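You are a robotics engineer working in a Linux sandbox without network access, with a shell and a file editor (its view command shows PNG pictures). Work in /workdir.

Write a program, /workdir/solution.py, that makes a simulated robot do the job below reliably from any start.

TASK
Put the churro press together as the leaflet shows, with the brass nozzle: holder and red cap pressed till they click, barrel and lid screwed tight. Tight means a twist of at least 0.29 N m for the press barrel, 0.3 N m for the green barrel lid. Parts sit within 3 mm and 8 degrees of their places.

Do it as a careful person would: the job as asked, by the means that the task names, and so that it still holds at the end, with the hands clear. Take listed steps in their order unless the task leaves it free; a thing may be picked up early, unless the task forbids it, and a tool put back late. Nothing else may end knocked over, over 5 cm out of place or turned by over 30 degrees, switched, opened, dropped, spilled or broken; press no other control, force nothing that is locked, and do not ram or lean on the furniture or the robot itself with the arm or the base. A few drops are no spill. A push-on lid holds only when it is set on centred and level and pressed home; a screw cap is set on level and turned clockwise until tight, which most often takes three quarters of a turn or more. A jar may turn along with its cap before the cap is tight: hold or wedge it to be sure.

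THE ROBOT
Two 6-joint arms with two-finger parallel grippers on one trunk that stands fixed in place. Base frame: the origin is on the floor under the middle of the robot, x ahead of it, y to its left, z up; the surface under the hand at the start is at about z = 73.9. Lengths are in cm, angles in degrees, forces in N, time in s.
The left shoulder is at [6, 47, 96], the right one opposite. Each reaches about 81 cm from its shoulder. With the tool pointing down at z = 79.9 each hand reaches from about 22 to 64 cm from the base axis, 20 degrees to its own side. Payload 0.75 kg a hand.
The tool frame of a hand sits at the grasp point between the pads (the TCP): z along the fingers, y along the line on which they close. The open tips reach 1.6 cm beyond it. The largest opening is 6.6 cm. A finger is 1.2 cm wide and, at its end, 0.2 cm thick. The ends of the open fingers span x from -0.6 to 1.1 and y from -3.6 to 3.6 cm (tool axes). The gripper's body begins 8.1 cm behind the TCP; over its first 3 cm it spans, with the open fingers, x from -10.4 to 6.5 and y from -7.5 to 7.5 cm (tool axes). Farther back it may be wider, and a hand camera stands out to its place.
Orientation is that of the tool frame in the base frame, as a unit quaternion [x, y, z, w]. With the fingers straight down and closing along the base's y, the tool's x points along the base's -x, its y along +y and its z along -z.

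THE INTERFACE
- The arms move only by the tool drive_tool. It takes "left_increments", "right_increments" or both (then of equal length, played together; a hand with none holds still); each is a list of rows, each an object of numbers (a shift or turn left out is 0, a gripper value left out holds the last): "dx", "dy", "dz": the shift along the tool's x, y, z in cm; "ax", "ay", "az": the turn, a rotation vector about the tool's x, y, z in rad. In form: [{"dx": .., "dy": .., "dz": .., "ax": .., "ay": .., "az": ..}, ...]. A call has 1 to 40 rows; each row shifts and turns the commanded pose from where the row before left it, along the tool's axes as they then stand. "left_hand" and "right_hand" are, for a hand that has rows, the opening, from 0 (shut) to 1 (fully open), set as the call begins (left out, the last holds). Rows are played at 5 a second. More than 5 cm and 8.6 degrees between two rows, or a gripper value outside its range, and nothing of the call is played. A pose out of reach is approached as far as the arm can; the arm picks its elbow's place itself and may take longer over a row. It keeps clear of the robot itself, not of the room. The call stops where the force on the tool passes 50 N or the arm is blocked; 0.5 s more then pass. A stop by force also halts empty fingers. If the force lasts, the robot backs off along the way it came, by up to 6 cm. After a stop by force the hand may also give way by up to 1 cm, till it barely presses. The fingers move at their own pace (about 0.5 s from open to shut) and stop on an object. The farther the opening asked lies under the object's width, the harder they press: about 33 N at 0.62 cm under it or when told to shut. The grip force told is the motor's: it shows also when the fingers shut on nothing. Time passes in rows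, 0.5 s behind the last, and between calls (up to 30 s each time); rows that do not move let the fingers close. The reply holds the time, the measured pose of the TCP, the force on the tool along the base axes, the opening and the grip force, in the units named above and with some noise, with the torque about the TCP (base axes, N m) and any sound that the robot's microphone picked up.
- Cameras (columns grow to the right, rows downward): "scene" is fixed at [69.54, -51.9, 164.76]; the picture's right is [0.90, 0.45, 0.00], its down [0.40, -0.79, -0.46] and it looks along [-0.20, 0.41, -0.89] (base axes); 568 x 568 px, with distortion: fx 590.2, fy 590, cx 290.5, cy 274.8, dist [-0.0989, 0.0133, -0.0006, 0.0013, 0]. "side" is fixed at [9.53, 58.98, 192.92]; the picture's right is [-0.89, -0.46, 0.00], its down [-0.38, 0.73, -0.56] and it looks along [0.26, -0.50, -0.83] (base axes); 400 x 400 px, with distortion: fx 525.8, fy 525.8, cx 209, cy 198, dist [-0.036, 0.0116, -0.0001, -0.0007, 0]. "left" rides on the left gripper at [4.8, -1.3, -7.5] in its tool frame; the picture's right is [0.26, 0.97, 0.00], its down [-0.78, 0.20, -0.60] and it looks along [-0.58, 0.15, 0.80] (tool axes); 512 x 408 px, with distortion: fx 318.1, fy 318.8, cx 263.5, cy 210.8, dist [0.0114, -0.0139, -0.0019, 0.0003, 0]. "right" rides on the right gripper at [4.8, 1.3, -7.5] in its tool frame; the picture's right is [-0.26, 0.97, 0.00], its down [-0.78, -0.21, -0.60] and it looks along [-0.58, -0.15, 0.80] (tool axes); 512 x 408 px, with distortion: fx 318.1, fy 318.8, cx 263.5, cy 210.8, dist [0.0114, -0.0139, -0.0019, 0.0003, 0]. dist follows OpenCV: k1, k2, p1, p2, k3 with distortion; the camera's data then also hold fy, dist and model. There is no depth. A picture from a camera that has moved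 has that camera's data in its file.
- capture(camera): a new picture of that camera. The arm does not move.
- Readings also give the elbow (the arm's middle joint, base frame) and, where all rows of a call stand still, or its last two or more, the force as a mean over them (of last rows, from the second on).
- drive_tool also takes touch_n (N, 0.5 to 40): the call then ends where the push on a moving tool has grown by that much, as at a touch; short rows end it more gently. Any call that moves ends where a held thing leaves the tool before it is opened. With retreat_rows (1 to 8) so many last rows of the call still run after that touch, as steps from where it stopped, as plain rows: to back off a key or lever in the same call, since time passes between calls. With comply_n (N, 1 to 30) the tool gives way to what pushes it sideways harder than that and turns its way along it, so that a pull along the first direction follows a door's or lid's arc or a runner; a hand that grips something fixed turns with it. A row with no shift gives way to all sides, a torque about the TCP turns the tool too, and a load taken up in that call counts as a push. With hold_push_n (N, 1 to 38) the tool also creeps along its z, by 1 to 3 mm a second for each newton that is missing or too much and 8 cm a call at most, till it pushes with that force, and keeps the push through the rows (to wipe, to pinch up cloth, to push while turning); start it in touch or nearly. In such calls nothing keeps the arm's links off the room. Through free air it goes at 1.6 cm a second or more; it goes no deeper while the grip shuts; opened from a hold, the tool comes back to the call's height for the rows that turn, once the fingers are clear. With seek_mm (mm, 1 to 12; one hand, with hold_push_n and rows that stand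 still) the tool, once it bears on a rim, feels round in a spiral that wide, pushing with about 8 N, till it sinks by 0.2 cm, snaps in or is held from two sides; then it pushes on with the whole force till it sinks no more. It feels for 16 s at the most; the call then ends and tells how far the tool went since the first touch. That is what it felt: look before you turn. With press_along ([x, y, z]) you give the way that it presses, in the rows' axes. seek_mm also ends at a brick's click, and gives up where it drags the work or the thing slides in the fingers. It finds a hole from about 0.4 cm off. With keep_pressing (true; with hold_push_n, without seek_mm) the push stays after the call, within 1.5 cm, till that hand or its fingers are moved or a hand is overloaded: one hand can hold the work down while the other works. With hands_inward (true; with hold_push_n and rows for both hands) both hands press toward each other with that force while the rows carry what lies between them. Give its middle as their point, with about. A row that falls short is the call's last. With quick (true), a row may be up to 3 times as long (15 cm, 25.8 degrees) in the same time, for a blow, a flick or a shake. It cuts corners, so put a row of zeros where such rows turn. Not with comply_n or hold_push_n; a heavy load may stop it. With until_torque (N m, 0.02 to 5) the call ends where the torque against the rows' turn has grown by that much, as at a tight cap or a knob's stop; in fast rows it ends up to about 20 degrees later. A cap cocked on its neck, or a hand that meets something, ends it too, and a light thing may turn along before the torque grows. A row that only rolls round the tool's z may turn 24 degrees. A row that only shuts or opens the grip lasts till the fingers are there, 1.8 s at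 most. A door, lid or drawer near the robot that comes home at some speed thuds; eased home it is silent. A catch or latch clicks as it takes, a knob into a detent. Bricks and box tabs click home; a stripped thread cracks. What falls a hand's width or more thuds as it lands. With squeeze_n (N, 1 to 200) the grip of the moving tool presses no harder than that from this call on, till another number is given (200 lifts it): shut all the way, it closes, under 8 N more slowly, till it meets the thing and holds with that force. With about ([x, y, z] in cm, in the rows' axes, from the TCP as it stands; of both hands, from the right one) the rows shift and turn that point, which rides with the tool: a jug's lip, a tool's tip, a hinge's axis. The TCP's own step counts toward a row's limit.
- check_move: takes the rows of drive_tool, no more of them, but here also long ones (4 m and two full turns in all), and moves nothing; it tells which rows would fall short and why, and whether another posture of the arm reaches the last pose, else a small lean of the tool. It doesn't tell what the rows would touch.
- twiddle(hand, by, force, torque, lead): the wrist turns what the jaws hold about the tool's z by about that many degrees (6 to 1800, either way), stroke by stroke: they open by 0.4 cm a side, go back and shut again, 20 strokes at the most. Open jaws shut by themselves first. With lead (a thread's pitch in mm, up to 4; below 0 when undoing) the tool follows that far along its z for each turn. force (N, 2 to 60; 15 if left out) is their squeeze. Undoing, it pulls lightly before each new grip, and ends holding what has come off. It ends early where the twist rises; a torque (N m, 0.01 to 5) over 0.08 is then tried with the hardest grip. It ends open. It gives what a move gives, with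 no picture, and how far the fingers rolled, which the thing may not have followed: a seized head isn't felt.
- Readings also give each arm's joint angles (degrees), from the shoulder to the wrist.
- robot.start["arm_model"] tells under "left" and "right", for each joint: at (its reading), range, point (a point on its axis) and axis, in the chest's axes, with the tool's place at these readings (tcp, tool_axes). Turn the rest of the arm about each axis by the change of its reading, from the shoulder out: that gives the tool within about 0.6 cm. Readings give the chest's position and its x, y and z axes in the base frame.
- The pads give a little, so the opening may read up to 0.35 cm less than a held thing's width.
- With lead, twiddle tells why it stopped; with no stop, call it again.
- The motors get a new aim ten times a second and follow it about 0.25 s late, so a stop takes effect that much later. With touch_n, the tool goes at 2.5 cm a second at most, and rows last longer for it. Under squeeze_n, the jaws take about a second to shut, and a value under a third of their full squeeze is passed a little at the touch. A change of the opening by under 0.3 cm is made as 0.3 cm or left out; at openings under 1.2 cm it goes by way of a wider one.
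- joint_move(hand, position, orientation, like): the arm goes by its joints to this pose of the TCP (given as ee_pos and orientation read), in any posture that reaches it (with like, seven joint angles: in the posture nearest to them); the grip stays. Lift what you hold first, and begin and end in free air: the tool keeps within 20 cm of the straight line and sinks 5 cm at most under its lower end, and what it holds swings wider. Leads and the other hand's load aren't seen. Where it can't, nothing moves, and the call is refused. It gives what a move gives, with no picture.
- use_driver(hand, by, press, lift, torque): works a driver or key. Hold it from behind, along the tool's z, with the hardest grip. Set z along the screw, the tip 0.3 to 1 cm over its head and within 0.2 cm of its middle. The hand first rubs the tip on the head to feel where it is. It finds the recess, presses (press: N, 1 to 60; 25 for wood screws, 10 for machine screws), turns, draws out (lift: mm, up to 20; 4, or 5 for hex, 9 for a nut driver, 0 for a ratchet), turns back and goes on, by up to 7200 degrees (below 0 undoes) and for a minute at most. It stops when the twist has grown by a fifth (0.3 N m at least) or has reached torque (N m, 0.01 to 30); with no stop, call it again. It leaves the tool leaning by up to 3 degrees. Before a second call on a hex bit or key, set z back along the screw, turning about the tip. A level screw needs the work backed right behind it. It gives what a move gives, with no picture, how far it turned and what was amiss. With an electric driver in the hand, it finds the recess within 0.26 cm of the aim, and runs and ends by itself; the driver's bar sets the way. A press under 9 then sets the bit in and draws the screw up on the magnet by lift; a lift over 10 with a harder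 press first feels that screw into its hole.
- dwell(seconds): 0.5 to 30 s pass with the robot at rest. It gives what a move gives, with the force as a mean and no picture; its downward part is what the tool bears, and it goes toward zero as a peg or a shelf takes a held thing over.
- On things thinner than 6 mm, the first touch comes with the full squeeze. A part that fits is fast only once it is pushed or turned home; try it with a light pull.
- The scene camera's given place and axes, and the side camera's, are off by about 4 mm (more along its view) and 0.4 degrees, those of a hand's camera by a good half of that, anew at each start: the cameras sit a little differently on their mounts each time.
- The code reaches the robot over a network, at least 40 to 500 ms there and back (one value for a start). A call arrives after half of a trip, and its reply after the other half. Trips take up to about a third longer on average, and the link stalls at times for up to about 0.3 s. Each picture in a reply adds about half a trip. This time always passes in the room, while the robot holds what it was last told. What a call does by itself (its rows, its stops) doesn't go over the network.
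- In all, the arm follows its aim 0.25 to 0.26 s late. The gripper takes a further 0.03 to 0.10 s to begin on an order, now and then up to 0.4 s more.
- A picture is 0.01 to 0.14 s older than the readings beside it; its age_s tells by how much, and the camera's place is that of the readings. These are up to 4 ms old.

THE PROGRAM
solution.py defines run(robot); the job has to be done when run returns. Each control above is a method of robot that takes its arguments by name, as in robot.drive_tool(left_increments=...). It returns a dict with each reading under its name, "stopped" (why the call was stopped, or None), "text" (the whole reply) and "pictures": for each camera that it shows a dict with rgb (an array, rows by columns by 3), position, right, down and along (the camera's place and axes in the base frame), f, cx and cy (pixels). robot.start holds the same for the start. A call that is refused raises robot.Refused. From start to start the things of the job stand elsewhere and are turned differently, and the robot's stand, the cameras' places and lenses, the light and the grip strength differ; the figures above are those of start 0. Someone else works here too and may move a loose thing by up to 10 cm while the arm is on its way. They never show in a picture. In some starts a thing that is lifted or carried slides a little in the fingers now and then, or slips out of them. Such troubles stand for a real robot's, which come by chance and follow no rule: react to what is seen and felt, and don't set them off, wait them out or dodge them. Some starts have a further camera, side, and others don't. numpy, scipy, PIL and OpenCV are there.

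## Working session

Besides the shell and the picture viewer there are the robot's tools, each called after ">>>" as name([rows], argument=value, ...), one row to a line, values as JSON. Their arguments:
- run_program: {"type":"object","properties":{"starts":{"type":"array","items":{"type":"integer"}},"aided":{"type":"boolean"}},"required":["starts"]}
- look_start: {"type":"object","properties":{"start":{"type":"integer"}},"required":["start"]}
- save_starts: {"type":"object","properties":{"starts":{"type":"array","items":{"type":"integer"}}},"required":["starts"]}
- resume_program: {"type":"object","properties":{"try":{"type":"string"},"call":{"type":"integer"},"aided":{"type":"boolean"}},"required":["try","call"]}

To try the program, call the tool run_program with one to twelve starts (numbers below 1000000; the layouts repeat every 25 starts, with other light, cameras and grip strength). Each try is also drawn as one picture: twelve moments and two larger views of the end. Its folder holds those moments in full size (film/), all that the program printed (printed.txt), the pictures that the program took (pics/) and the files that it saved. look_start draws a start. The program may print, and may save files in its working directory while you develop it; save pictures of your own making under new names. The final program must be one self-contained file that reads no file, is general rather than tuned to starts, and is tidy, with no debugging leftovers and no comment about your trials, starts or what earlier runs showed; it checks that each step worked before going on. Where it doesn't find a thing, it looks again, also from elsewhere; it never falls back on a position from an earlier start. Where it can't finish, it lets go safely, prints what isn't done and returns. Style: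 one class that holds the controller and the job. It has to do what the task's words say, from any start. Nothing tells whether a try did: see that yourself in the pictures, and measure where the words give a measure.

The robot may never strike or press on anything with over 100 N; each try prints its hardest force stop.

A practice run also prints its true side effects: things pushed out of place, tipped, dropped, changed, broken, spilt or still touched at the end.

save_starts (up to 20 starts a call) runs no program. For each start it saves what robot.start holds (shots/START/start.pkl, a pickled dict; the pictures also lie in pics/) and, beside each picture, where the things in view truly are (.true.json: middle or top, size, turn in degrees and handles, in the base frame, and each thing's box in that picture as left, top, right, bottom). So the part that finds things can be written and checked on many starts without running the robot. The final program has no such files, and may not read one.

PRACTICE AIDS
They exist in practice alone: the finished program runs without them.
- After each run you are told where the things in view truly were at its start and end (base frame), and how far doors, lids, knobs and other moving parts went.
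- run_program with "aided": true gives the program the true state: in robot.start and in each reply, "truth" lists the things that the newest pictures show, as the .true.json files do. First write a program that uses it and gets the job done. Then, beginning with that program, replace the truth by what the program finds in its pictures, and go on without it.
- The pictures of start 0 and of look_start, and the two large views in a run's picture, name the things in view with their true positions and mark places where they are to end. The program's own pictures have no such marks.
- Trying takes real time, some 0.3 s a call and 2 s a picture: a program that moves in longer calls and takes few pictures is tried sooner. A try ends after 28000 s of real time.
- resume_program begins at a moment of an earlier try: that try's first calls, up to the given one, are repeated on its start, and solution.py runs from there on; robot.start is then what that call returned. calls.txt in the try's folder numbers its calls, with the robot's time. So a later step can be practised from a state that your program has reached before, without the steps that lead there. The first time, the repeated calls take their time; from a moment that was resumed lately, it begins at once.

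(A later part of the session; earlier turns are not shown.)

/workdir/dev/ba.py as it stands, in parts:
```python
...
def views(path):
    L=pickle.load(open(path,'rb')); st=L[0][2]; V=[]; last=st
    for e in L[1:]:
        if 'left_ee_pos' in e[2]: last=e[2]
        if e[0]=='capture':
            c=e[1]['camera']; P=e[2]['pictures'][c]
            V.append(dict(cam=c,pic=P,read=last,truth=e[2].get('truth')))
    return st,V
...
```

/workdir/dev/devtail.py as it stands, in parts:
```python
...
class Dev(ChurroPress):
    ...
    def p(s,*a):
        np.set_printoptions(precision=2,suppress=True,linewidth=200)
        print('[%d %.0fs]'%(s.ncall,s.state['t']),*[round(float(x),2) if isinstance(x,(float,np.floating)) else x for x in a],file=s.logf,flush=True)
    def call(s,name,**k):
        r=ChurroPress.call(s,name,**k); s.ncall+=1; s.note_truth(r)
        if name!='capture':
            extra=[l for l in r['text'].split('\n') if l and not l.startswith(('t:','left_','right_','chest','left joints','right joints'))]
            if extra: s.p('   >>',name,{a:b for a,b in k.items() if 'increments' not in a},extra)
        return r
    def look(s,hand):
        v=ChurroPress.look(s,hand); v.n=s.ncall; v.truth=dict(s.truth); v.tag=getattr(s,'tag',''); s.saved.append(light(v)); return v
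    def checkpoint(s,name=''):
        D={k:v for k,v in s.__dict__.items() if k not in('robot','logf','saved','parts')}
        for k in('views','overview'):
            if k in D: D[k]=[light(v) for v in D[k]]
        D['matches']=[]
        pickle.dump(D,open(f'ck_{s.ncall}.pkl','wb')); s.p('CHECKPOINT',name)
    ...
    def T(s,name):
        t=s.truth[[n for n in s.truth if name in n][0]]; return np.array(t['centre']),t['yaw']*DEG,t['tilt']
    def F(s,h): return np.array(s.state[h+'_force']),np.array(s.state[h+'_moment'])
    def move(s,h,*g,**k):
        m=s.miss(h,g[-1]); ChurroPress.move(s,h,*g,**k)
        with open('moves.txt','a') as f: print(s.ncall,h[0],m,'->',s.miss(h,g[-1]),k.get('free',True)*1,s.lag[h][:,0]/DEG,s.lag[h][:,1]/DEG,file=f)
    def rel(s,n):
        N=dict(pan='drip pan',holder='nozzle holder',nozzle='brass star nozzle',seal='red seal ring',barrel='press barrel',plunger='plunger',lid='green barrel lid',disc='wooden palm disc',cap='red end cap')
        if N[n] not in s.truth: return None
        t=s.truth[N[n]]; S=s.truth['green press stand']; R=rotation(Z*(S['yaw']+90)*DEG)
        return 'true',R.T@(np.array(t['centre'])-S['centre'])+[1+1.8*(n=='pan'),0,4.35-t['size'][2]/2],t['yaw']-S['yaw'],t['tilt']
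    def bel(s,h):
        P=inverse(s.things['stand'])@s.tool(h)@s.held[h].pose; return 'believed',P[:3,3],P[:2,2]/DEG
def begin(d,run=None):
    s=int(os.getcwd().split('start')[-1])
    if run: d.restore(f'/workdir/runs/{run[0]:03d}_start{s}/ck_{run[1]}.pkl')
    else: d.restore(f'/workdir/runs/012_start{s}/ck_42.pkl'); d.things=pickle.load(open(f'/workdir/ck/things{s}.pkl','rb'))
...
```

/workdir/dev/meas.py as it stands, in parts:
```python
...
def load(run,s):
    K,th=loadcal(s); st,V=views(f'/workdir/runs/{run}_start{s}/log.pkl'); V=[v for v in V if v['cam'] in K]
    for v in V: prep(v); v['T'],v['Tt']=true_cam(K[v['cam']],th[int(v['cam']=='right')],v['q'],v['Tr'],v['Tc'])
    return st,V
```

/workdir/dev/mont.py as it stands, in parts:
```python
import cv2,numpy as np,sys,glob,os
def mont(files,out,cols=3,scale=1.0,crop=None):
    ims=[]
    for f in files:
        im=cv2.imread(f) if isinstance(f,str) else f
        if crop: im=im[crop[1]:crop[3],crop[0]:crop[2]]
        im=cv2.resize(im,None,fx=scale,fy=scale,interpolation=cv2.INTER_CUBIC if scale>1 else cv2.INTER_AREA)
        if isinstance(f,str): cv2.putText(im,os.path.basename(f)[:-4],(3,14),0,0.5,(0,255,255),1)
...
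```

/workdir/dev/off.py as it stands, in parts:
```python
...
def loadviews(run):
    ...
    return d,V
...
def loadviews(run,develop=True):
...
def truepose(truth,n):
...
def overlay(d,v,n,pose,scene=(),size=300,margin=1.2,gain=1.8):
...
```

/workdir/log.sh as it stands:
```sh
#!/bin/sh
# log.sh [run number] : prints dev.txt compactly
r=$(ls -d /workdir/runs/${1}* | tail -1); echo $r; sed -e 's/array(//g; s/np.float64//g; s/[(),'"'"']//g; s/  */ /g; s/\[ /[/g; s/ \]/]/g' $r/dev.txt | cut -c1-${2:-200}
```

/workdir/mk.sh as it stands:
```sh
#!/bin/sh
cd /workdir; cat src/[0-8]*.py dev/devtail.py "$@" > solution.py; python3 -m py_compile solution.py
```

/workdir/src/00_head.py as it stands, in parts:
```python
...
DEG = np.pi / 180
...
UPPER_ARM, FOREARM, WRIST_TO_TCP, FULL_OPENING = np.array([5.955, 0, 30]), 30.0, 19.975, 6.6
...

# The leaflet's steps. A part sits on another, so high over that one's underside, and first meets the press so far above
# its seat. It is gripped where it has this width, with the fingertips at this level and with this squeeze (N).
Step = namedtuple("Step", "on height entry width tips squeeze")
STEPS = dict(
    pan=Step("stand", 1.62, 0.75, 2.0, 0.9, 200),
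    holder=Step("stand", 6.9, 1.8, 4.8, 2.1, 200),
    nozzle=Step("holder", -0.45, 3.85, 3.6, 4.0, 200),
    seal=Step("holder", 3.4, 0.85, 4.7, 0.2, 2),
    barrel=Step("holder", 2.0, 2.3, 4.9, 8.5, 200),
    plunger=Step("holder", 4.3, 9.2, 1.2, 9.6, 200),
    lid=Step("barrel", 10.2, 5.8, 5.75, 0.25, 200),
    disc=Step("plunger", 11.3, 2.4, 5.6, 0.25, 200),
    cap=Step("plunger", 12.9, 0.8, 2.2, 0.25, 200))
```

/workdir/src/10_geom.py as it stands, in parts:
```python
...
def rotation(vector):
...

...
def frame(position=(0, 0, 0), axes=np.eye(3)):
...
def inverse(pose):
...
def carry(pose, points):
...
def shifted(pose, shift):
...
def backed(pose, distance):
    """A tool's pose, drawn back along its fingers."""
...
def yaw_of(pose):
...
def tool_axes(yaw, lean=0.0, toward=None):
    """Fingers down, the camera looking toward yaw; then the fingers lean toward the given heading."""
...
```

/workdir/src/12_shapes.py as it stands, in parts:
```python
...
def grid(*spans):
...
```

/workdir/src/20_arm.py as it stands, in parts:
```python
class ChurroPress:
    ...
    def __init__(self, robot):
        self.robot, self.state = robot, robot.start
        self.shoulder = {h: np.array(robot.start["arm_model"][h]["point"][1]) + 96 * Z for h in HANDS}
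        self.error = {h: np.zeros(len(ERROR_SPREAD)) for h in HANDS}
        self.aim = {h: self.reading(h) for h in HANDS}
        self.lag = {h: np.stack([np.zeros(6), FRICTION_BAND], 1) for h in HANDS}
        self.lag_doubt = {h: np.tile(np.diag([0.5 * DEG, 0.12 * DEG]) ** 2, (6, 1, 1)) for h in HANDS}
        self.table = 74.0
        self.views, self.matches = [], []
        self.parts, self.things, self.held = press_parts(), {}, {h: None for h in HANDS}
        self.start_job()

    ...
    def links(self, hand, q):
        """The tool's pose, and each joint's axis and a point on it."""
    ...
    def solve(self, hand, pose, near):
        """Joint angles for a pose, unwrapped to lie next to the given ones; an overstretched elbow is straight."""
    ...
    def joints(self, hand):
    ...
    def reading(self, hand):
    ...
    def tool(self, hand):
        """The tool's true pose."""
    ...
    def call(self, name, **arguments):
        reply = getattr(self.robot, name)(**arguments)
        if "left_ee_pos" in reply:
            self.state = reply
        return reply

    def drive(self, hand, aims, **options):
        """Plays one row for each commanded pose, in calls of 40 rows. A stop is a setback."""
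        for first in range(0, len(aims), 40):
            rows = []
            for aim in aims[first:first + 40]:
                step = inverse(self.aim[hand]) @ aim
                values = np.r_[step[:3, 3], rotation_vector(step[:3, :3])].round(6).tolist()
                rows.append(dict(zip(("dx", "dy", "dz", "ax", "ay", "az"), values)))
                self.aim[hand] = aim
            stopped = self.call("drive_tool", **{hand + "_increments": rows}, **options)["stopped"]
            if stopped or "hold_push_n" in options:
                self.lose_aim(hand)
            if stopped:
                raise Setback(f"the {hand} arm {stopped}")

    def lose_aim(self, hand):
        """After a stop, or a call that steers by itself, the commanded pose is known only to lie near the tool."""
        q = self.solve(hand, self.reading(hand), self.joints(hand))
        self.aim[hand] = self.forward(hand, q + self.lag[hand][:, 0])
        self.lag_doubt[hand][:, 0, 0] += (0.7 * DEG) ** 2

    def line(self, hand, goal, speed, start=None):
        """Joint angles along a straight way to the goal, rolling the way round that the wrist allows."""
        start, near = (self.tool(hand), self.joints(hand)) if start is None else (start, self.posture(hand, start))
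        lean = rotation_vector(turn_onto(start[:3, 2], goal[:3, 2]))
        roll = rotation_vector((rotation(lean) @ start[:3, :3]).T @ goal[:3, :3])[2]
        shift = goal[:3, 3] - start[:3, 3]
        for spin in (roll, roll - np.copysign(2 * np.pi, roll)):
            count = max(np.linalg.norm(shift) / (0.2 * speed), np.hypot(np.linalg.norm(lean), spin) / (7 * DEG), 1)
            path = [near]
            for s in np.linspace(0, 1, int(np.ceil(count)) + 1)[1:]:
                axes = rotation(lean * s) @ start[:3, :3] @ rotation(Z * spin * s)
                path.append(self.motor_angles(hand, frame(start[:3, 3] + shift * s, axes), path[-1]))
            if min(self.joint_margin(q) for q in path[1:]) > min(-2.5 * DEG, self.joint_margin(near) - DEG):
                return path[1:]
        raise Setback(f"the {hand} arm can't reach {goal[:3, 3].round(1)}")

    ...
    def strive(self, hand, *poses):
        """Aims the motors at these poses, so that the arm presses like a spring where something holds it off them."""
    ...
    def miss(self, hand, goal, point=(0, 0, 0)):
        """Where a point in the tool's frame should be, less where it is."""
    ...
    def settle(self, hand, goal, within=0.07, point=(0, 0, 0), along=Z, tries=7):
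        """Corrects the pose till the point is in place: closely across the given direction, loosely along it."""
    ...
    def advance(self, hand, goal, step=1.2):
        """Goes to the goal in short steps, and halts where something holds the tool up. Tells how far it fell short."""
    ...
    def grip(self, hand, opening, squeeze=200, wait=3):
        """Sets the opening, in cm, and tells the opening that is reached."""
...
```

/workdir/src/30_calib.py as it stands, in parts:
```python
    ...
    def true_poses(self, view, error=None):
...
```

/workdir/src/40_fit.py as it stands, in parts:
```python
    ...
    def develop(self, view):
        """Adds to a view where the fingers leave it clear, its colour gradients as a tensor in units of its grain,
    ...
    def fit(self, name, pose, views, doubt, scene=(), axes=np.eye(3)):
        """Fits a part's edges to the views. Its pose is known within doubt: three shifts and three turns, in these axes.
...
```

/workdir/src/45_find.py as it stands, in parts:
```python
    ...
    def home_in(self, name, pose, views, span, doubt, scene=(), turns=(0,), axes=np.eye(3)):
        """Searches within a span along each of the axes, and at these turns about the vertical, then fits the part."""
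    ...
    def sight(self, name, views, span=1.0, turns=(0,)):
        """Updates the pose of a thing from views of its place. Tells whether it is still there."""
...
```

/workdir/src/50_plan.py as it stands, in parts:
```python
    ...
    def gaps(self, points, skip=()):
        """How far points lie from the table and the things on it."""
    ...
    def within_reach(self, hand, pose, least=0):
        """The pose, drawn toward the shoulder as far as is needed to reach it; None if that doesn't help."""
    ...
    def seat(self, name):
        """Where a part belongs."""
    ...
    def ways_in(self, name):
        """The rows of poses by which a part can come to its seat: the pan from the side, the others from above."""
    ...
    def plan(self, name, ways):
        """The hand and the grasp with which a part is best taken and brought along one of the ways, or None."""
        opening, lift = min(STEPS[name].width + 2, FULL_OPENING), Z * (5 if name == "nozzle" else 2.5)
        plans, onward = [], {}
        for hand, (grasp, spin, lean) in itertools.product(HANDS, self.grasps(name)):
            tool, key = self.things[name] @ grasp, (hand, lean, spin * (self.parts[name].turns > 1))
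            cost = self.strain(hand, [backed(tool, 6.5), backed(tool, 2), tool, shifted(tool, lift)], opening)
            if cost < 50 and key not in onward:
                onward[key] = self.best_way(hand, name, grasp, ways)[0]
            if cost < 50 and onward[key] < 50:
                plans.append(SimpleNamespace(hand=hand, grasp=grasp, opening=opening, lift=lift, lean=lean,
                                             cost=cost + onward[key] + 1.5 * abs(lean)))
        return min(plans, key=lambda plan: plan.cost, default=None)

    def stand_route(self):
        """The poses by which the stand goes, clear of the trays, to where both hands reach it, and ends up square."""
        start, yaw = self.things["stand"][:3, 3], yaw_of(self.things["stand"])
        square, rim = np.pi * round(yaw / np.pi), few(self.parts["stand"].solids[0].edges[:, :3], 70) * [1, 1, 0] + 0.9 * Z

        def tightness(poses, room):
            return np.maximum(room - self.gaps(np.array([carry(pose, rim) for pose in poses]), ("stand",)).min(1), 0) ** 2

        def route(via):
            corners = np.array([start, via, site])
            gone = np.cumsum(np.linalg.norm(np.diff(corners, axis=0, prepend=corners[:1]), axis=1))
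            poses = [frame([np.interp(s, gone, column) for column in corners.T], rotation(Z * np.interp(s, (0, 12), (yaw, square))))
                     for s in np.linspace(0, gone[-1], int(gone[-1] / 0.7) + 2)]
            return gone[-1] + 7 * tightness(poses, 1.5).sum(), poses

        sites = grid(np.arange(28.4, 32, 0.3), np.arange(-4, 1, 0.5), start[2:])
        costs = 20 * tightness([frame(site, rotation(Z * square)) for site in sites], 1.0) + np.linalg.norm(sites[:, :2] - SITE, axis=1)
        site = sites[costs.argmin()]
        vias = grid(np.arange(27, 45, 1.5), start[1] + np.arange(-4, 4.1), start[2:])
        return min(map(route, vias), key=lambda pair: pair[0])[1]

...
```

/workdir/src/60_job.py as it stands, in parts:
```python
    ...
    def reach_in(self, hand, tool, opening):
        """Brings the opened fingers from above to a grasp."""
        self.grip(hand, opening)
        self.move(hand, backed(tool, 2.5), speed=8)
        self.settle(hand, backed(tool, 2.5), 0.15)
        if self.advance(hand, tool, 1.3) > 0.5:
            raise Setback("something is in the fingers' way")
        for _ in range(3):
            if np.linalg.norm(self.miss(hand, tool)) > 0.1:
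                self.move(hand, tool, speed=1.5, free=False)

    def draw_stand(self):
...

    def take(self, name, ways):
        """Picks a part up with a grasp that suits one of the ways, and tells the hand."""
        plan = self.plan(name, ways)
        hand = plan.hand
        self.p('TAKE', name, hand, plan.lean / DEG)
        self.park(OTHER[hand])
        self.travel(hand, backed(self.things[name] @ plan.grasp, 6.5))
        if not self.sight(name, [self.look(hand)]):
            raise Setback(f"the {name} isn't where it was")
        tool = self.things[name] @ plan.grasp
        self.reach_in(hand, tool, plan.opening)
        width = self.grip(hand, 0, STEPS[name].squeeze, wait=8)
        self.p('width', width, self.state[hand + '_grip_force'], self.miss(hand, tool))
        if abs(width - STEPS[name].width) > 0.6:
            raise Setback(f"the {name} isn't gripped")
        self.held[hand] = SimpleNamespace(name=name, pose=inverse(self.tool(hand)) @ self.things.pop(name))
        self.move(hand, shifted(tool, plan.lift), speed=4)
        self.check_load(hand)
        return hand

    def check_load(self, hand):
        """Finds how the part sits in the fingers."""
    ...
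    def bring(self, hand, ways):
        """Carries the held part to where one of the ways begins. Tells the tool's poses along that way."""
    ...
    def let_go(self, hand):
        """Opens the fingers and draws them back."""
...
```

```bash
cd /workdir; ./log.sh 0 300; tail -3 runs/015_start22/calls.txt | cut -c1-150
```

```text
/workdir/runs/016_start22
[174 280s] believed [0.1 0.14 7.04] [-0.35 -1.28] [-3.3 -9.4 37.7] [-0.51 0.82 0.15] true [-0.1 -0.12 7.35] 179.0 3
[174 280s] [stopped text t chest position chest axes truth pictures]
[180 288s] sight holder 0.64 0.4 0.68 [-0.04 0.37 0.23] [-0.01 -0.02 1.]
[180 288s] true [-0.1 -0.06 7.35] 179.0 3 [0.05 0.51 7.27]
[180 288s] CHECKPOINT 
[180 288s] TAKE nozzle left 0.0
[183 297s] sight nozzle 0.58 0.42 0.6 [-0.07 -0.09 -0.15] [0.03 0.02 1.]
[191 309s] width 3.5 33.4 [0.08 -0.04 0.16]
[193 311s] load nozzle 0.49 0.31 0.65 [-0.04 0.16 5.7] [-0.21 0.17 0.26] [0.13 -0.56 -0.]
[193 311s] bring 0.28
[195 317s] load nozzle 0.5 0.34 0.65 [0.05 -0.01 5.7] [0.09 -0.17 0.01] [-0.18 0.14 -0.]
[201 323s] load nozzle 0.49 0.33 0.62 [-0.07 0.07 5.8] [-0.12 0.09 0.09] [-0.03 0.19 0.]
[201 323s] true [-0.28 -0.37 11.] 97.0 5 believed [0.16 -0.04 10.59] [0.07 -0.21]
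[201 323s] CHECKPOINT 
[205 329s] 0.32 believed [0.41 0.11 6.67] [-0.09 -0.5] [2.6 -1. 6.] [0.25 0.04 0.03] true [-0.09 -0.16 7.1] 97.0 5
[211 336s] sight nozzle 0.65 0.42 0.59 [0.06 0.14 -0.12] [-0.05 0.01 1.]
[211 336s] true [0.01 -0.15 7.] 96.0 4 [0.46 0.25 6.55]
[211 336s] CHECKPOINT 
[211 336s] TAKE seal left 0.0
[213 341s] sight seal 0.78 0.6 0.7 [0.06 -0.03 -0.15] [-0. 0. 1.]
[220 354s] width 3.17 3.2 [0.15 0.03 0.14]
[220 354s] Traceback most recent call last:
 File "solution.py" line 1183 in run
 try: experimentd
 ~~~~~~~~~~^^^
 File "solution.py" line 1192 in experiment
 h=d.takend.ways_inn; W=d.bringhd.ways_inn; pt=d.held[h].pose[:33]
 File "solution.py" line 1095 in take
 raise Setbackf"the {name} isnt gripped"
<run_path>.Setback: the seal isnt gripped

171 273.0 s drive_tool
172 274.3 s drive_tool
173 275.5 s drive_tool
```

```bash
cd /workdir; ls runs/016_start22/pics | head -30 | tr '\n' ' '; ls runs/016_start22/film | tr '\n' ' '; cut -c1-60 runs/016_start22/moves.txt | head -30; cat > dev/vw.py <<'E'
import sys,pickle,glob,cv2,numpy as np
from types import SimpleNamespace
run=sorted(glob.glob('/workdir/runs/'+sys.argv[1]+'*'))[-1]; V=pickle.load(open(run+'/views.pkl','rb'))[0]; ims=[]
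for n in sys.argv[2:]:
    v=min(V,key=lambda v:abs(v.n-int(n))); im=np.clip(255*(v.rgb[...,::-1]/255.)**.65,0,255).astype(np.uint8).copy(); cv2.putText(im,str(v.n),(5,20),0,.7,(0,255,255),2); ims.append(im)
c=min(3,len(ims)); ims+=[0*ims[0]]*(-len(ims)%c)
cv2.imwrite('/workdir/pics/a.png',np.vstack([np.hstack(ims[i:i+c]) for i in range(0,len(ims),c)]))
E
python3 dev/vw.py 016 180 201 211
```

```text
216_right.json 216_right.png 220_left.json 220_left.png 230_left.json 230_left.png 233_left.json 233_left.png 239_left.json 239_left.png 250_left.json 250_left.png 252_left.json 252_left.png 00_144s.png 01_154s.png 02_177s.png 03_188s.png 04_209s.png 05_220s.png 06_246s.png 07_262s.png 08_297s.png 09_317s.png 10_354s.png 11_354s.png 177 r [-0.59 -0.31  1.98] -> [-0.37 -0.3   1.97] 1 [ 0.06 -2
179 r [-0.39 -0.07  6.45] -> [1.03 0.6  1.96] 1 [-0.61 -3.1 
185 l [ 0.25  0.51 -3.26] -> [ 0.04 -0.    0.02] 1 [ 0.02 -0
186 l [-0.02 -0.03 -1.24] -> [ 0.36 -0.11  0.39] 0 [ 0.02 -0
187 l [ 0.34 -0.14 -0.85] -> [ 0.22 -0.11  0.21] 0 [ 0.02 -0
188 l [ 0.22 -0.11  0.21] -> [ 0.1  -0.08  0.2 ] 0 [ 0.02 -0
189 l [ 0.1  -0.08  0.2 ] -> [ 0.1  -0.08  0.2 ] 0 [ 0.02 -0
190 l [ 0.1  -0.08  0.2 ] -> [ 0.1  -0.08  0.2 ] 0 [ 0.02 -0
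192 l [ 0.08 -0.04  5.16] -> [ 0.12 -0.16  0.28] 1 [-0.02 -0
196 l [-0.01  0.09 -1.97] -> [-0.03 -0.08  0.07] 1 [ 0.07 -0
197 l [-0.03 -0.08  0.07] -> [-0.13 -0.13  0.03] 1 [-0.01 -0
198 l [-0.13 -0.13  0.03] -> [-0.03 -0.17  0.02] 1 [-0.07 -0
199 l [-0.03 -0.17  0.02] -> [-0.01 -0.05 -0.04] 1 [-0.09 -0
200 l [-0.01 -0.05 -0.04] -> [-0.03 -0.02 -0.03] 1 [-0.09 -0
202 l [-0.01 -0.   -1.06] -> [-0.1   0.01 -0.03] 0 [-0.09 -0
203 l [-0.1   0.   -1.09] -> [-0.15 -0.07 -0.05] 0 [-0.09 -0
204 l [-0.16 -0.08 -1.11] -> [-0.19 -0.1  -0.18] 0 [-0.09 -0
205 l [-0.2  -0.11 -1.23] -> [-0.26 -0.13 -0.32] 0 [-0.09 -0
208 l [ 0.   -0.08  2.  ] -> [-0.06  0.04 -0.  ] 1 [-0.09 -0
210 l [-0.02 -0.09  4.4 ] -> [ 0.08  0.17 -0.38] 1 [ 0.06 -0
215 l [ 0.24  0.1  -4.59] -> [0.38 0.31 0.35] 1 [-0.08  0.25
216 l [0.38 0.31 0.35] -> [-0.11 -0.   -0.21] 1 [-0.01  0.38
217 l [-0.04 -0.   -0.9 ] -> [0.04 0.01 0.12] 0 [-0.01  0.38
218 l [ 0.01  0.01 -0.78] -> [ 0.09 -0.01  0.06] 0 [-0.01  0
219 l [ 0.06 -0.01 -0.84] -> [ 0.02 -0.02 -0.02] 0 [-0.01  0
```

View /workdir/pics/a.png

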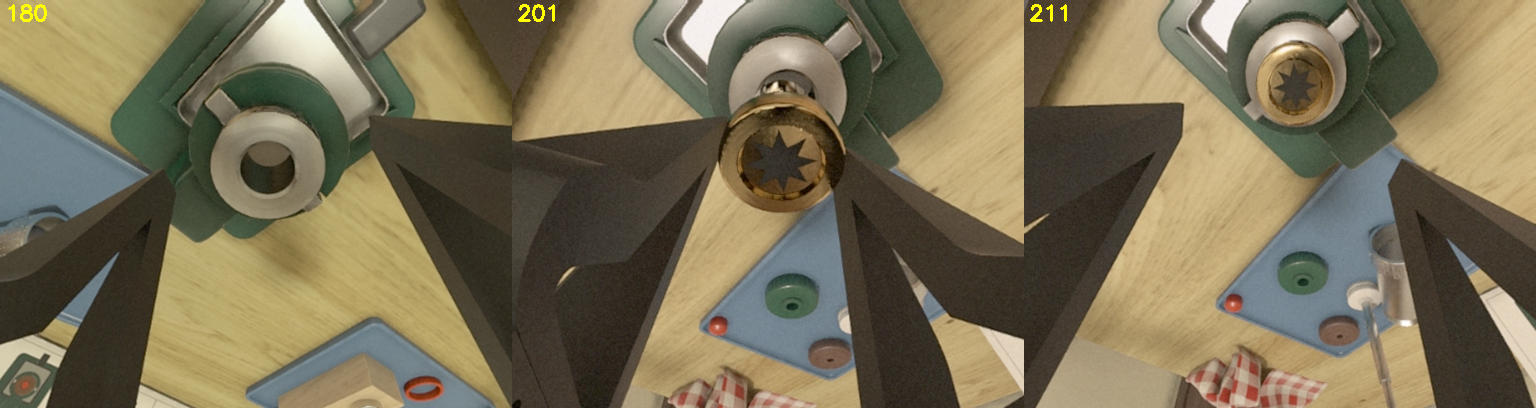

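```bash
cd /workdir; head -3 runs/013_start1/dev.txt | cut -c1-400; cat > dev/e14.py <<'E'
def experiment(d):
    begin(d,(15,173)); h='right'; n='holder'
    d.let_go(h); d.p(d.rel(n))
    top=frame(d.seat(n)[:3,3]+(3.4+.6)*Z,d.tool(h)[:3,:3])@frame([-.5,0,-1.6])
    d.grip(h,3.5); d.move(h,backed(top,.5),speed=4); d.settle(h,backed(top,.5)); d.advance(h,top)
    L=[]
    for k in range(1,12):
        d.strive(h,shifted(top,-.5*k*Z)); q=d.solve(h,d.reading(h),d.joints(h)); lead=d.solve(h,d.aim[h],q)-q
        P,A,Q=d.links(h,q); F,M=d.F(h); tau=np.array([a@(np.cross(P[:3,3]-p,F)/100+M) for a,p in zip(A,Q)])
        d.p(k,d.miss(h,top),F,'lead',lead/DEG,'tau',tau,d.rel(n)[1])
        if F[2]>36: break
    d.strive(h,backed(top,.5)); d.p(d.miss(h,top),d.rel(n),d.T('stand'))
    r=d.call('drive_tool',right_increments=[{}]*10,hold_push_n=25); d.p([l for l in r['text'].split('\n') if not l.startswith(('left','chest'))]); d.p(d.miss(h,top))
    d.p(d.call('dwell',seconds=1)['right_force'],d.miss(h,top))
    d.p(d.robot.check_move(right_increments=[{}])['text'])
    s=d.state
    d.call('joint_move',hand=h,position=list(s[h+'_ee_pos']),orientation=list(s[h+'_orientation']),like=list(s[h+'_joint angles'])); d.p(d.miss(h,top),d.F(h))
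    d.aim[h]=frame(s[h+'_ee_pos'],Rotation.from_quat(s[h+'_orientation']).as_matrix())
    d.move(h,backed(top,4),speed=4); d.p(d.miss(h,backed(top,4)))
E
./mk.sh dev/e14.py
```

```text
[94 169s] 22 0 every row is in reach
[94 169s] 22 10 every row is in reach
[94 169s] 22 20 left hand would fall short: row 2 (row 2: the arm would meet the robot's body; short by 0.5 cm and 0.0 degrees; no clear posture reaches the last pose from here; it does with the tool turned by [-10.0, 11.0, -4.0] degrees about the base axes)
```

>>> resume_program(try="runs/015_start22", call=173, aided=true)

```text
start 22: the program ran to its end; ended at 307 s after 26 calls; force stops 0; side effects: none; picture: runs/017_start22/film.png
truly, at the start (base frame, cm): green press stand middle [49.3, 13.4, 79.3], turned -81.0 degrees; drip pan middle [48.7, 44.2, 77.0], turned -88.0 degrees; brass star nozzle middle [56.8, 30.6, 78.0], turned 49.0 degrees; red seal ring middle [40.3, 38.8, 76.0], turned -88.0 degrees; plunger middle [54.5, -13.5, 82.4], turned -33.0 degrees; wooden palm disc middle [58.0, -20.4, 76.4], turned -81.0 degrees; nozzle holder middle [41.8, -3.4, 77.3], turned 53.0 degrees; press barrel middle [52.8, -7.6, 78.3], turned -120.0 degrees; green barrel lid middle [46.2, -16.0, 76.6], turned 78.0 degrees; red end cap middle [44.0, -25.8, 76.4], turned 178.0 degrees; plain steel nozzle middle [44.4, 30.7, 78.1], turned -88.0 degrees; nozzle tray middle [47.2, 37.3, 77.3], turned -88.0 degrees; plunger tray middle [51.2, -12.5, 75.6], turned -81.0 degrees; churro press leaflet middle [76.7, 16.4, 88.2], turned -91.0 degrees
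truly, at the end (base frame, cm): green press stand middle [29.9, -0.3, 79.3], turned -91.0 degrees; drip pan middle [26.1, -0.2, 78.0], turned -91.0 degrees; brass star nozzle middle [56.8, 30.6, 78.0], turned 49.0 degrees; red seal ring middle [40.3, 38.8, 76.0], turned -88.0 degrees; plunger middle [54.6, -13.5, 82.4], turned -33.0 degrees; wooden palm disc middle [58.1, -20.5, 76.4], turned -82.0 degrees; nozzle holder middle [28.9, -0.3, 83.5], turned 88.0 degrees; press barrel middle [53.0, -7.7, 78.3], turned -121.0 degrees; green barrel lid middle [46.3, -16.0, 76.6], turned 78.0 degrees; red end cap middle [44.0, -25.8, 76.4], turned 178.0 degrees; plunger tray middle [51.4, -12.6, 75.6], turned -82.0 degrees; plain steel nozzle middle [44.4, 30.7, 78.1], turned -88.0 degrees; nozzle tray middle [47.2, 37.3, 77.3], turned -88.0 degrees
```

```bash
cd /workdir; ./log.sh 0 500
```

```text
/workdir/runs/017_start22
[178 284s] true [0. -0.12 7.75] 179.0 3
[184 291s] 1 [-0.06 -0.21 -0.05] [2.5 5.3 3.8] lead [-0.12 -0.24 0.67 0.45 -0.46 -0.08] tau [0.14 -2.36 -2.57 0.06 -1.03 -0.09] [0. -0.02 7.55]
[185 292s] 2 [-0.09 -0.24 0.01] [3.3 7.2 10.5] lead [-0.06 0.14 0.87 0.33 -0.8 0.11] tau [0.11 -5.86 -4.87 0.07 -1.22 0.01] [0. -0.02 7.45]
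[186 293s] 3 [-0.09 -0.23 0.02] [1.4 4. 13.] lead [-0.08 0.56 1.08 0.4 -1.34 0.08] tau [0.27 -6.8 -4.51 0.13 -0.42 -0.] [0. -0.02 7.45]
[187 294s] 4 [-0.08 -0.22 0.05] [0. 1.8 16.1] lead [-0.1 1.11 1. 0.44 -1.56 -0.06] tau [0.38 -8.1 -4.59 0.23 0.2 0.04] [0. -0.02 7.45]
[188 294s] 5 [-0.17 -0.36 0.22] [0.6 1. 17.] lead [-0.07 1.56 0.83 0.41 -1.12 0.09] tau [-0.04 -8.63 -4.82 -0.01 0.19 -0.01] [0. -0.02 7.25]
[189 295s] 6 [-0.2 -0.41 0.26] [0.2 -0.1 20.2] lead [-0.08 1.97 1. 0.45 -1.44 -0.04] tau [-0.14 -10.16 -5.37 -0.03 0.47 0.02] [-0. 0.08 7.25]
[190 296s] 7 [-0.28 -0.56 0.25] [-0.9 -2.5 24.3] lead [-0.07 2.41 1.19 0.44 -1.49 -0.02] tau [-0.17 -12. -5.73 -0.01 1.09 0.01] [-0. 0.08 7.25]
[191 297s] 8 [-0.31 -0.61 0.29] [-0.5 -0.9 30.4] lead [-0.08 2.84 1.32 0.49 -1.8 0.11] tau [0.03 -15.32 -7.92 -0. 0.78 -0.] [-0. 0.08 7.15]
[192 298s] >> drive_tool {} [heard: snap]
[192 298s] 9 [-0.31 -0.62 0.65] [-3.5 -7.6 28.6] lead [-0.09 3. 1.32 0.49 -1.96 -0.05] tau [-0.09 -13.87 -5.46 0.08 2.08 -0.03] [0. -0.02 6.85]
[193 299s] 10 [-0.32 -0.63 0.65] [-1.3 -3.3 37.8] lead [-0.07 3.5 1.39 0.46 -2.37 -0.03] tau [-0.16 -18.81 -9.16 0.08 1.43 0.] [0. -0.02 6.85]
[194 300s] [0.02 0.1 -0.05] true [0. -0.02 6.85] 179.0 0 [29.9 -0.3 79.3] -1.5882496193148399 0
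[195 302s] [t: 302.2 right_ee_pos: [29.32 0.25 86.91] right_orientation: [-0.462 0.887 0.001 0.003] right_force: [-2.5 -3.8 27.7] right_mean force: [-0.07 -0.93 14.47] right_moment: [-0.57 0.59 0.06] right_gripper_width: 3.47 right_grip_force: 0.0 right_joint angles: [63.7 39.8 0.0 66.4 -0.1 73.5 8.6] right_elbow: [16.5 -25.71 115.19] "right joints allow a turn about the tools z of: [160.0 -180.0]"]
[195 302s] [-0.13 -0.32 0.66]
[196 304s] [-2.6 -4.5 28.4] [-0.14 -0.33 0.66]
[196 304s] every row is in reach
[197 305s] [-0.12 -0.3 0.65] [-1.6 -4.8 8.8] [0.19 0.16 0.]
[198 307s] [0.1 0.32 1.06]
```

```bash
cd /workdir && python3 - <<'E'
p='src/20_arm.py'; s=open(p).read()
s=s.replace('''            self.state = reply
''','''            self.state = reply
        self.clicks += sum("snap" in line or "click" in line for line in reply["text"].splitlines() if line.startswith("heard"))
''').replace("        self.table = 74.0\n","        self.table, self.clicks = 74.0, 0\n")
s=s.replace('''            if stopped or "hold_push_n" in options:
                self.lose_aim(hand)
            if stopped:
''','''            if stopped:
                self.aim[hand] = self.reading(hand)
                self.lag_doubt[hand][:, 0, 0] += (0.7 * DEG) ** 2
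''')
s=s[:s.index("    def lose_aim")]+s[s.index("    def line("):]
open(p,'w').write(s)
p='src/00_head.py'; s=open(p).read()
s=s[:s.index("# The leaflet's steps")]+'''# The leaflet's steps. A part sits on another, so high over that one's underside, and first meets the press so far above
# its seat. It is gripped where it has this width, with the fingertips at this level.
Step = namedtuple("Step", "on height entry width tips")
STEPS = dict(
    pan=Step("stand", 1.62, 0.75, 2.0, 0.9),
    holder=Step("stand", 6.87, 1.83, 4.8, 2.0),
    nozzle=Step("holder", -0.45, 3.85, 3.6, 4.0),
    seal=Step("holder", 3.4, 0.85, 4.7, 0.25),
    barrel=Step("holder", 2.0, 2.3, 4.9, 8.5),
    plunger=Step("holder", 4.3, 9.2, 1.2, 9.6),
    lid=Step("barrel", 10.2, 5.8, 5.75, 0.25),
    disc=Step("plunger", 11.3, 2.4, 5.6, 0.25),
    cap=Step("plunger", 12.9, 0.8, 2.2, 0.25))
'''
open(p,'w').write(s)
p='src/50_plan.py'; s=open(p).read()
s=s.replace('''    def stand_route(self):''','''    def ways_aside(self, name):
        """The rows of poses by which a part can be put down on the bare table such that a hand can then fit it."""
        now, options = self.things[name], []
        centre = carry(now, self.parts[name].middle)
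        as_it_is = shifted(now, -np.r_[centre[:2], carry(now, self.parts[name].edges[:, :3])[:, 2].min()])
        for place, yaw in itertools.product(grid([29], [-24, 22], [self.table]), np.arange(0, 360, 30) * DEG):
            pose = self.things[name] = frame(place, rotation(Z * yaw)) @ as_it_is
            free = self.gaps(carry(pose, self.parts[name].spots) + 0.5 * Z, (name,)).min() > 0.4
            onward = free and self.plan(name, self.ways_in(name))
            options += [(onward.cost, [shifted(pose, 3 * Z), pose])] if onward else []
        self.things[name] = now
        return [way for cost, way in options if cost < min(cost for cost, _ in options) + 1]

    def stand_route(self):''')
s=s.replace("key = self.things[name] @ grasp, (hand, lean, spin * (self.parts[name].turns > 1))","key = self.things[name] @ grasp, (hand, lean, spin * (len(ways) < 24))")
open(p,'w').write(s)
p='src/60_job.py'; s=open(p).read()
s=s.replace('''        for _ in range(3):
            if np.linalg.norm(self.miss(hand, tool)) > 0.1:
                self.move(hand, tool, speed=1.5, free=False)
''','''        self.settle(hand, tool, 0.1, along=0 * Z, tries=4)
''').replace("if self.advance(hand, tool, 1.3) > 0.5","if self.advance(hand, backed(tool, 0.3)) > 0.5")
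s=s.replace('''    def take(self, name, ways):
        """Picks a part up with a grasp that suits one of the ways, and tells the hand."""
        plan = self.plan(name, ways)
''','''    def take(self, name, plan):
        """Picks a part up as planned."""
''').replace("self.grip(hand, 0, STEPS[name].squeeze, wait=8)",'''self.grip(hand, STEPS[name].width - 0.22 if name == "seal" else 0, wait=5)''')
s+='''
    def press(self, hand, name, opening, force):
        """Presses on a part's top with the fingertips till it clicks or the force is reached. Tells whether it clicked."""
        top = carry(self.things[name], self.parts[name].height * Z)
        touch = frame(top, tool_axes(yaw_of(self.tool(hand)[:3, :3] @ tool_axes(0)))) @ frame([-0.5, 0, -1.6])
        self.grip(hand, opening)
        self.move(hand, backed(touch, 0.6), speed=6)
        self.settle(hand, backed(touch, 0.6))
        clicks = self.clicks
        for depth in np.arange(0.5, 10, 0.5):
            self.strive(hand, backed(touch, -depth))
            if self.clicks > clicks or self.state[hand + "_force"][2] > force:
                break
        self.p('pressed', depth, self.miss(hand, touch), self.F(hand))
        self.strive(hand, backed(touch, -depth / 2), backed(touch, 1.2))
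        self.grip(hand, FULL_OPENING, wait=1)
        self.move(hand, self.within_reach(hand, backed(touch, 5)), speed=6)
        return self.clicks > clicks
'''
open(p,'w').write(s)
E
cat > dev/e15.py <<'E'
def put(d,n,stop=0):
    h=d.take(n,d.plan(n,d.ways_in(n))); W=d.bring(h,d.ways_in(n)); pt=d.held[h].pose[:3,3]
    o=shifted(W[-1],(STEPS[n].entry+.35)*Z); d.move(h,o,speed=3); d.settle(h,o,.04,pt); d.check_load(h); d.p(d.rel(n),d.bel(h)); d.checkpoint()
    d.p(d.advance(h,shifted(W[-1],stop*Z)),d.bel(h),d.F(h),d.rel(n))
    d.let_go(h); d.sight(n,[d.look(h)]); d.p(d.rel(n),(inverse(d.things['stand'])@d.things[n])[:3,3]); d.checkpoint()
def experiment(d):
    begin(d,(15,173)); h='right'; n='holder'; d.clicks=0
    d.let_go(h); d.p(d.press(h,n,3.5,42)); d.things[n]=d.seat(n)
    put(d,'nozzle'); put(d,'seal')
    n='barrel'; t0=time.time(); ways=d.ways_aside(n); d.p(time.time()-t0,[(w[1][1,3],w[1][:2,2]) for w in ways])
    h=d.take(n,d.plan(n,ways)); W=d.bring(h,ways); d.move(h,W[0]); d.p(d.advance(h,W[1])); d.let_go(h); d.p(d.T('press barrel')); d.checkpoint()
    put(d,n,.3)
E
./mk.sh dev/e15.py
```

```text
(no output)
```

>>> resume_program(try="runs/015_start22", call=173, aided=true)

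```text
start 22: the program ran to its end; ended at 499 s after 149 calls; force stops 0; side effects: none; picture: runs/018_start22/film.png
truly, at the start (base frame, cm): green press stand middle [49.3, 13.4, 79.3], turned -81.0 degrees; drip pan middle [48.7, 44.2, 77.0], turned -88.0 degrees; brass star nozzle middle [56.8, 30.6, 78.0], turned 49.0 degrees; red seal ring middle [40.3, 38.8, 76.0], turned -88.0 degrees; plunger middle [54.5, -13.5, 82.4], turned -33.0 degrees; wooden palm disc middle [58.0, -20.4, 76.4], turned -81.0 degrees; nozzle holder middle [41.8, -3.4, 77.3], turned 53.0 degrees; press barrel middle [52.8, -7.6, 78.3], turned -120.0 degrees; green barrel lid middle [46.2, -16.0, 76.6], turned 78.0 degrees; red end cap middle [44.0, -25.8, 76.4], turned 178.0 degrees; plain steel nozzle middle [44.4, 30.7, 78.1], turned -88.0 degrees; nozzle tray middle [47.2, 37.3, 77.3], turned -88.0 degrees; plunger tray middle [51.2, -12.5, 75.6], turned -81.0 degrees; churro press leaflet middle [76.7, 16.4, 88.2], turned -91.0 degrees
truly, at the end (base frame, cm): green press stand middle [29.9, -0.3, 79.3], turned -91.0 degrees; drip pan middle [26.1, -0.2, 78.0], turned -91.0 degrees; brass star nozzle middle [28.9, -0.3, 84.2], turned 3.0 degrees; red seal ring middle [40.3, 38.9, 76.0], turned -84.0 degrees; plunger middle [54.6, -13.6, 82.4], turned -33.0 degrees; wooden palm disc middle [58.1, -20.5, 76.4], turned -82.0 degrees; nozzle holder middle [28.9, -0.3, 84.0], turned 89.0 degrees; press barrel middle [28.9, 0.0, 90.9], turned 64.0 degrees; green barrel lid middle [46.3, -16.0, 76.6], turned 78.0 degrees; red end cap middle [44.0, -25.8, 76.4], turned 178.0 degrees; plunger tray middle [51.4, -12.6, 75.6], turned -82.0 degrees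; plain steel nozzle middle [44.4, 30.7, 78.1], turned -88.0 degrees; nozzle tray middle [47.2, 37.3, 77.3], turned -88.0 degrees
```

```bash
cd /workdir; ./log.sh 0 300
```

```text
/workdir/runs/018_start22
[198 302s] pressed 5.5 [-0.54 -0.87 0.19] [-2.2 -8.8 44.5] [-0.94 0.61 0.09]
[201 306s] False
[201 306s] TAKE nozzle left 0.0
[204 314s] sight nozzle 0.58 0.39 0.63 [-0.19 -0.06 -0.11] [0.06 0.02 1.]
[211 324s] width 3.48 33.2 [-0.19 0.02 0.01]
[213 326s] load nozzle 0.59 0.37 0.67 [0.35 0.03 5.79] [-0.16 0.05 0.18] [0.05 -0.14 -0.]
[213 326s] bring 0.28
[215 332s] load nozzle 0.55 0.36 0.68 [0.33 0.01 5.87] [-0.03 -0.01 0.09] [-0.06 0.14 0.]
[224 341s] load nozzle 0.5 0.35 0.61 [0.14 0.01 5.84] [-0.18 -0.01 -0.03] [-0.01 -1.4 -0.]
[224 341s] true [-0.2 -0.12 11.] 94.0 1 believed [0.05 -0.17 10.76] [-0.66 1.15]
[224 341s] CHECKPOINT 
[228 347s] 0.37 believed [0.29 -0.1 6.82] [-0.88 1.43] [1.4 -1.1 8.3] [0.15 0.13 -0.05] true [-0. 0.08 7.1] 94.0 0
[234 354s] sight nozzle 0.61 0.41 0.58 [0.03 0.14 -0.16] [-0.03 0.01 1.]
[234 354s] true [0. -0.02 6.9] 94.0 4 [0.32 0.05 6.66]
[234 354s] CHECKPOINT 
[234 354s] TAKE seal left 0.0
[236 359s] sight seal 0.8 0.6 0.7 [0.08 -0.06 -0.14] [-0. 0. 1.]
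[245 372s] width 4.41 1.3 [-0.03 -0.02 0.02]
[247 374s] load seal 0.3 0.25 0.29 [0.69 0.17 2.36] [0.38 0.21 0.53] [0.04 -1.03 -0.]
[247 374s] bring 0.28
[249 381s] load seal 0.27 0.18 0.0 [1.17 0.22 2.7] [0.48 0.05 0.34] [-0.23 3.91 0.]
[256 388s] load seal 0.31 0.24 0.01 [1.57 0.07 3.13] [0.4 -0.16 0.43] [0.19 -0.97 -0.]
[256 388s] true [10.71 39.38 0.6] 7.0 0 believed [-0.32 0.2 11.02] [-0.52 1.16]
[256 388s] CHECKPOINT 
[258 390s] 0.33 believed [-0.34 0.28 10.16] [-0.37 0.95] [1.6 -2.2 2.8] [0.13 0.01 -0.11] true [10.71 39.38 0.6] 7.0 0
[264 397s] sight seal 0.66 0.42 0.01 [0.45 -0.03 -0.03] [-0.01 0.02 1.]
[264 397s] true [10.71 39.38 0.6] 7.0 0 [-0.34 0.28 10.16]
[264 397s] CHECKPOINT 
[264 397s] 9.39 [-21.199746746797047 [0.87 -0.49] -24.08319343567571 [1. 0.01] -26.944348510649498 [0.86 0.51] -29.016567779958976 [0.49 0.87] -29.744601763852454 [-0.01 1.] -28.933374344283266 [-0.51 0.86] -26.800253253202957 [-0.87 0.49] -23.91680656432429 [-1. -0.01] -21.055651489350502 [-0.86 -0
[264 397s] TAKE barrel right -120.0
[267 417s] sight barrel 0.65 0.3 0.74 [0.18 0.03 0.03] [0.87 -0.49 -0.05]
[279 433s] width 4.83 33.3 [-0.05 -0.01 -0.04]
[281 434s] load barrel 0.54 0.26 0.75 [-4.92 0.06 -2.43] [0.02 0.02 -0.02] [0.32 -0.06 0.]
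[281 434s] bring 0.14
[283 443s] load barrel 0.58 0.29 0.64 [-4.93 0.05 -2.33] [-0.01 -0.02 0.11] [0.02 0.25 -0.]
[287 448s] 0.08
[292 455s] [28.6 -23.8 77.7] 2.600540585471551 92
[292 455s] CHECKPOINT 
[292 455s] TAKE barrel right -90.0
[294 458s] sight barrel 0.66 0.34 0.64 [-0.38 0.25 -0.26] [-0.48 -0.88 -0.02]
[303 469s] width 4.76 32.8 [0.02 0.03 0.02]
[305 471s] load barrel 0.59 0.35 0.69 [-5.85 0.02 0.62] [-0.12 0.01 0.04] [0. -0.86 -0.]
[305 471s] bring 0.43
[308 482s] load barrel 0.6 0.35 0.7 [-5.72 0.08 0.62] [0.13 0.06 -0.] [-0.02 0.55 -0.]
[314 488s] load barrel 0.59 0.31 0.7 [-5.73 0.04 0.61] [-0.01 -0.03 -0.01] [-0.02 -0.07 0.]
[314 488s] true [-0.2 -0.02 11.6] 156.0 1 believed [-0.05 -0.01 11.51] [-0.2 -0.08]
[314 488s] CHECKPOINT 
[316 491s] 1.03 believed [0.03 0.25 10.21] [0.09 -1.35] [-6.3 -5.5 9.3] [-0.36 0.27 -0.01] true [-0. 0.08 10.3] 155.0 1
[322 499s] sight barrel 0.44 0.29 0.74 [0.03 0.09 0.02] [0. -0.02 1.]
[322 499s] true [-0.01 0.28 10.2] 155.0 2 [0.06 0.34 10.23]
[322 499s] CHECKPOINT 
```

```bash
cd /workdir; cat > /tmp/a.py <<'E'
exec(open('/workdir/dev/off.py').read())
C=pickle.load(open('runs/018_start22/ck_322.pkl','rb')); S=C['things']['stand']
for run in ('015','018'):
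    d,V=loadviews(f'runs/{run}_start22'); d.error=C['error']
    for v in V:
        v.camera,v.tool=d.true_poses(v)
        if np.linalg.norm(v.tool[:2,3]-S[:2,3])>12: continue
        sc=[(n,C['things'][n]) for n,k in (('pan',130),('holder',160)) if v.n>k]
        f=d.fit('stand',S,[v],[.3,.3,.3,.0001,.0001,.0001],sc)
        print(v.n,v.hand,'%.2f'%f.score,f.count,(f.pose-S)[:3,3],(v.q/DEG).round())
d,V=loadviews('runs/018_start22'); V={v.n:v for v in V}; c=pickle.load(open('runs/018_start22/ck_224.pkl','rb')); c2=pickle.load(open('runs/018_start22/ck_234.pkl','rb'))
ims=[overlay(d,V[224],'nozzle',V[224].tool@c['held']['left'].pose,size=420),overlay(d,V[234],'nozzle',c2['things']['nozzle'],[('holder',c2['things']['holder'])],size=420),overlay(d,V[234],'stand',S,[(n,c2['things'][n]) for n in('holder','pan')],size=420,margin=1),cv2.resize(V[247].rgb[:,52:460,::-1],(420,420))]
cv2.imwrite('pics/a.png',np.hstack(ims))
E
python3 /tmp/a.py
```

```text
94 right 0.58 913 [ 0.03 -0.01 -0.  ] [68. 38. 60. -0. 83. 76.]
96 right 0.56 852 [ 0.03 -0.01 -0.03] [65. 21. 90. -0. 60.  4.]
98 right 0.61 748 [-0.02  0.04 -0.03] [ 62.  31.  70.   0.  79. -69.]
101 left 0.57 716 [ 0.04 -0.02 -0.03] [-62.  33.  69.  -1.  78.  74.]
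103 left 0.55 811 [ 0.03 -0.01 -0.04] [-66.  22.  89.   0.  59.   1.]
105 left 0.53 849 [ 0.02  0.03 -0.01] [-67.  38.  59.  -1.  82. -71.]
135 left 0.54 141 [-0.04  0.07  0.15] [-72.  39.  81.  -1.  60. -69.]
138 left 0.50 122 [-0.04  0.09  0.14] [-72.  40.  82.  -1.  58. -69.]
145 left 0.48 736 [ 0.05 -0.    0.03] [-72.  34.  78.  -1.  68. -68.]
160 right 0.44 588 [ 0.01 -0.01 -0.01] [64. 38. 65. -0. 79.  8.]
169 right 0.50 471 [ 0.01  0.   -0.03] [64. 40. 66. -0. 77.  8.]
215 left 0.44 442 [ 0.    0.06 -0.05] [-64.  37.  58.  -0.  83.  -2.]
224 left 0.42 452 [ 0.02  0.07 -0.05] [-64.  37.  61.  -1.  81.  -1.]
234 left 0.56 479 [0.04 0.04 0.02] [-64.  36.  58.  -1.  84.  -1.]
249 left 0.55 421 [0.03 0.02 0.01] [-65.  40.  58.   0.  82.  -3.]
256 left 0.51 372 [ 0.01  0.04 -0.  ] [-64.  38.  65.  -1.  74.  -2.]
264 left 0.57 413 [ 0.04  0.03 -0.03] [-64.  35.  58.  -1.  83.  -2.]
308 right 0.34 142 [ 0.07 -0.07  0.12] [41. 38. 99. 99. 83. 45.]
314 right 0.36 146 [ 0.06 -0.1   0.12] [ 41.  41.  99. 100.  83.  42.]
322 right 0.66 534 [ 0.01 -0.01  0.06] [ 33.  42. 100.  94.  90.  39.]
```

View /workdir/pics/a.png

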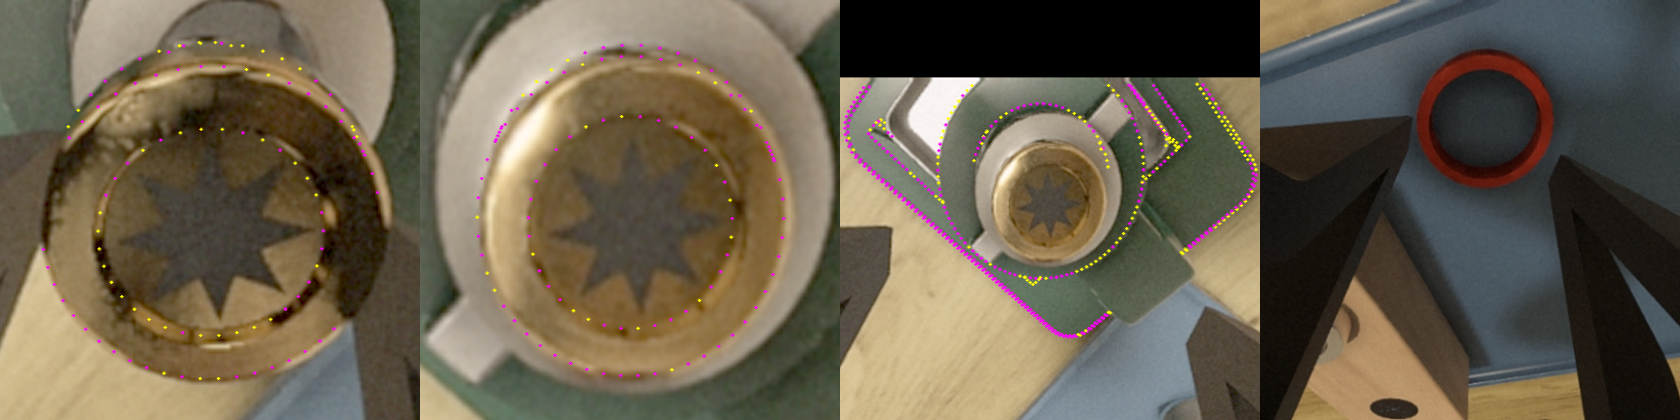

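```bash
cd /workdir; cat > dev/prof.py <<'E'
exec(open('/workdir/dev/off.py').read())
TAG={'holder':'holder','lid':'lid','disc':'disc','cap':'end cap','barrel':'press barrel','plunger':'plunger','nozzle':'brass'}
R={r:loadviews(f'runs/{r}_start0',False) for r in('010','011')}
rows=[]
for n in sys.argv[1:]:
    best=None
    for r,(d,V) in R.items():
        W=[v for v in V if v.tag in(TAG[n]+' held',TAG[n]+' side',TAG[n]+' under')]
        if len(W)<3: continue
        for v in W: d.develop(v)
        P=truepose(W[0].truth,n)
        if P[2,3]<85: continue
        f=d.home_in(n,P,W[:2],(.8,.8,.8),[.3,.3,.3,.05,.05,.05]); f=d.fit(n,f.pose,W[:2],[.3,.3,.3,.05,.05,.05])
        print(n,r,round(f.score,2),(inverse(W[0].tool)@f.pose)[:3,3])
        if best is None or f.score>best[0].score: best=(f,d,W)
    f,d,W=best
    rows.append(np.vstack([overlay(d,v,n,f.pose,size=400,margin=1.1) for v in W[:2]]))
cv2.imwrite('pics/a.png',np.hstack(rows))
E
python3 dev/prof.py nozzle lid disc cap
```

```text
nozzle 011 0.53 [ 1.69 -0.01  5.41]
lid 011 0.43 [0.49 0.04 1.62]
disc 011 0.41 [0.57 0.02 1.64]
cap 011 0.47 [ 0.62 -0.01  1.66]
```

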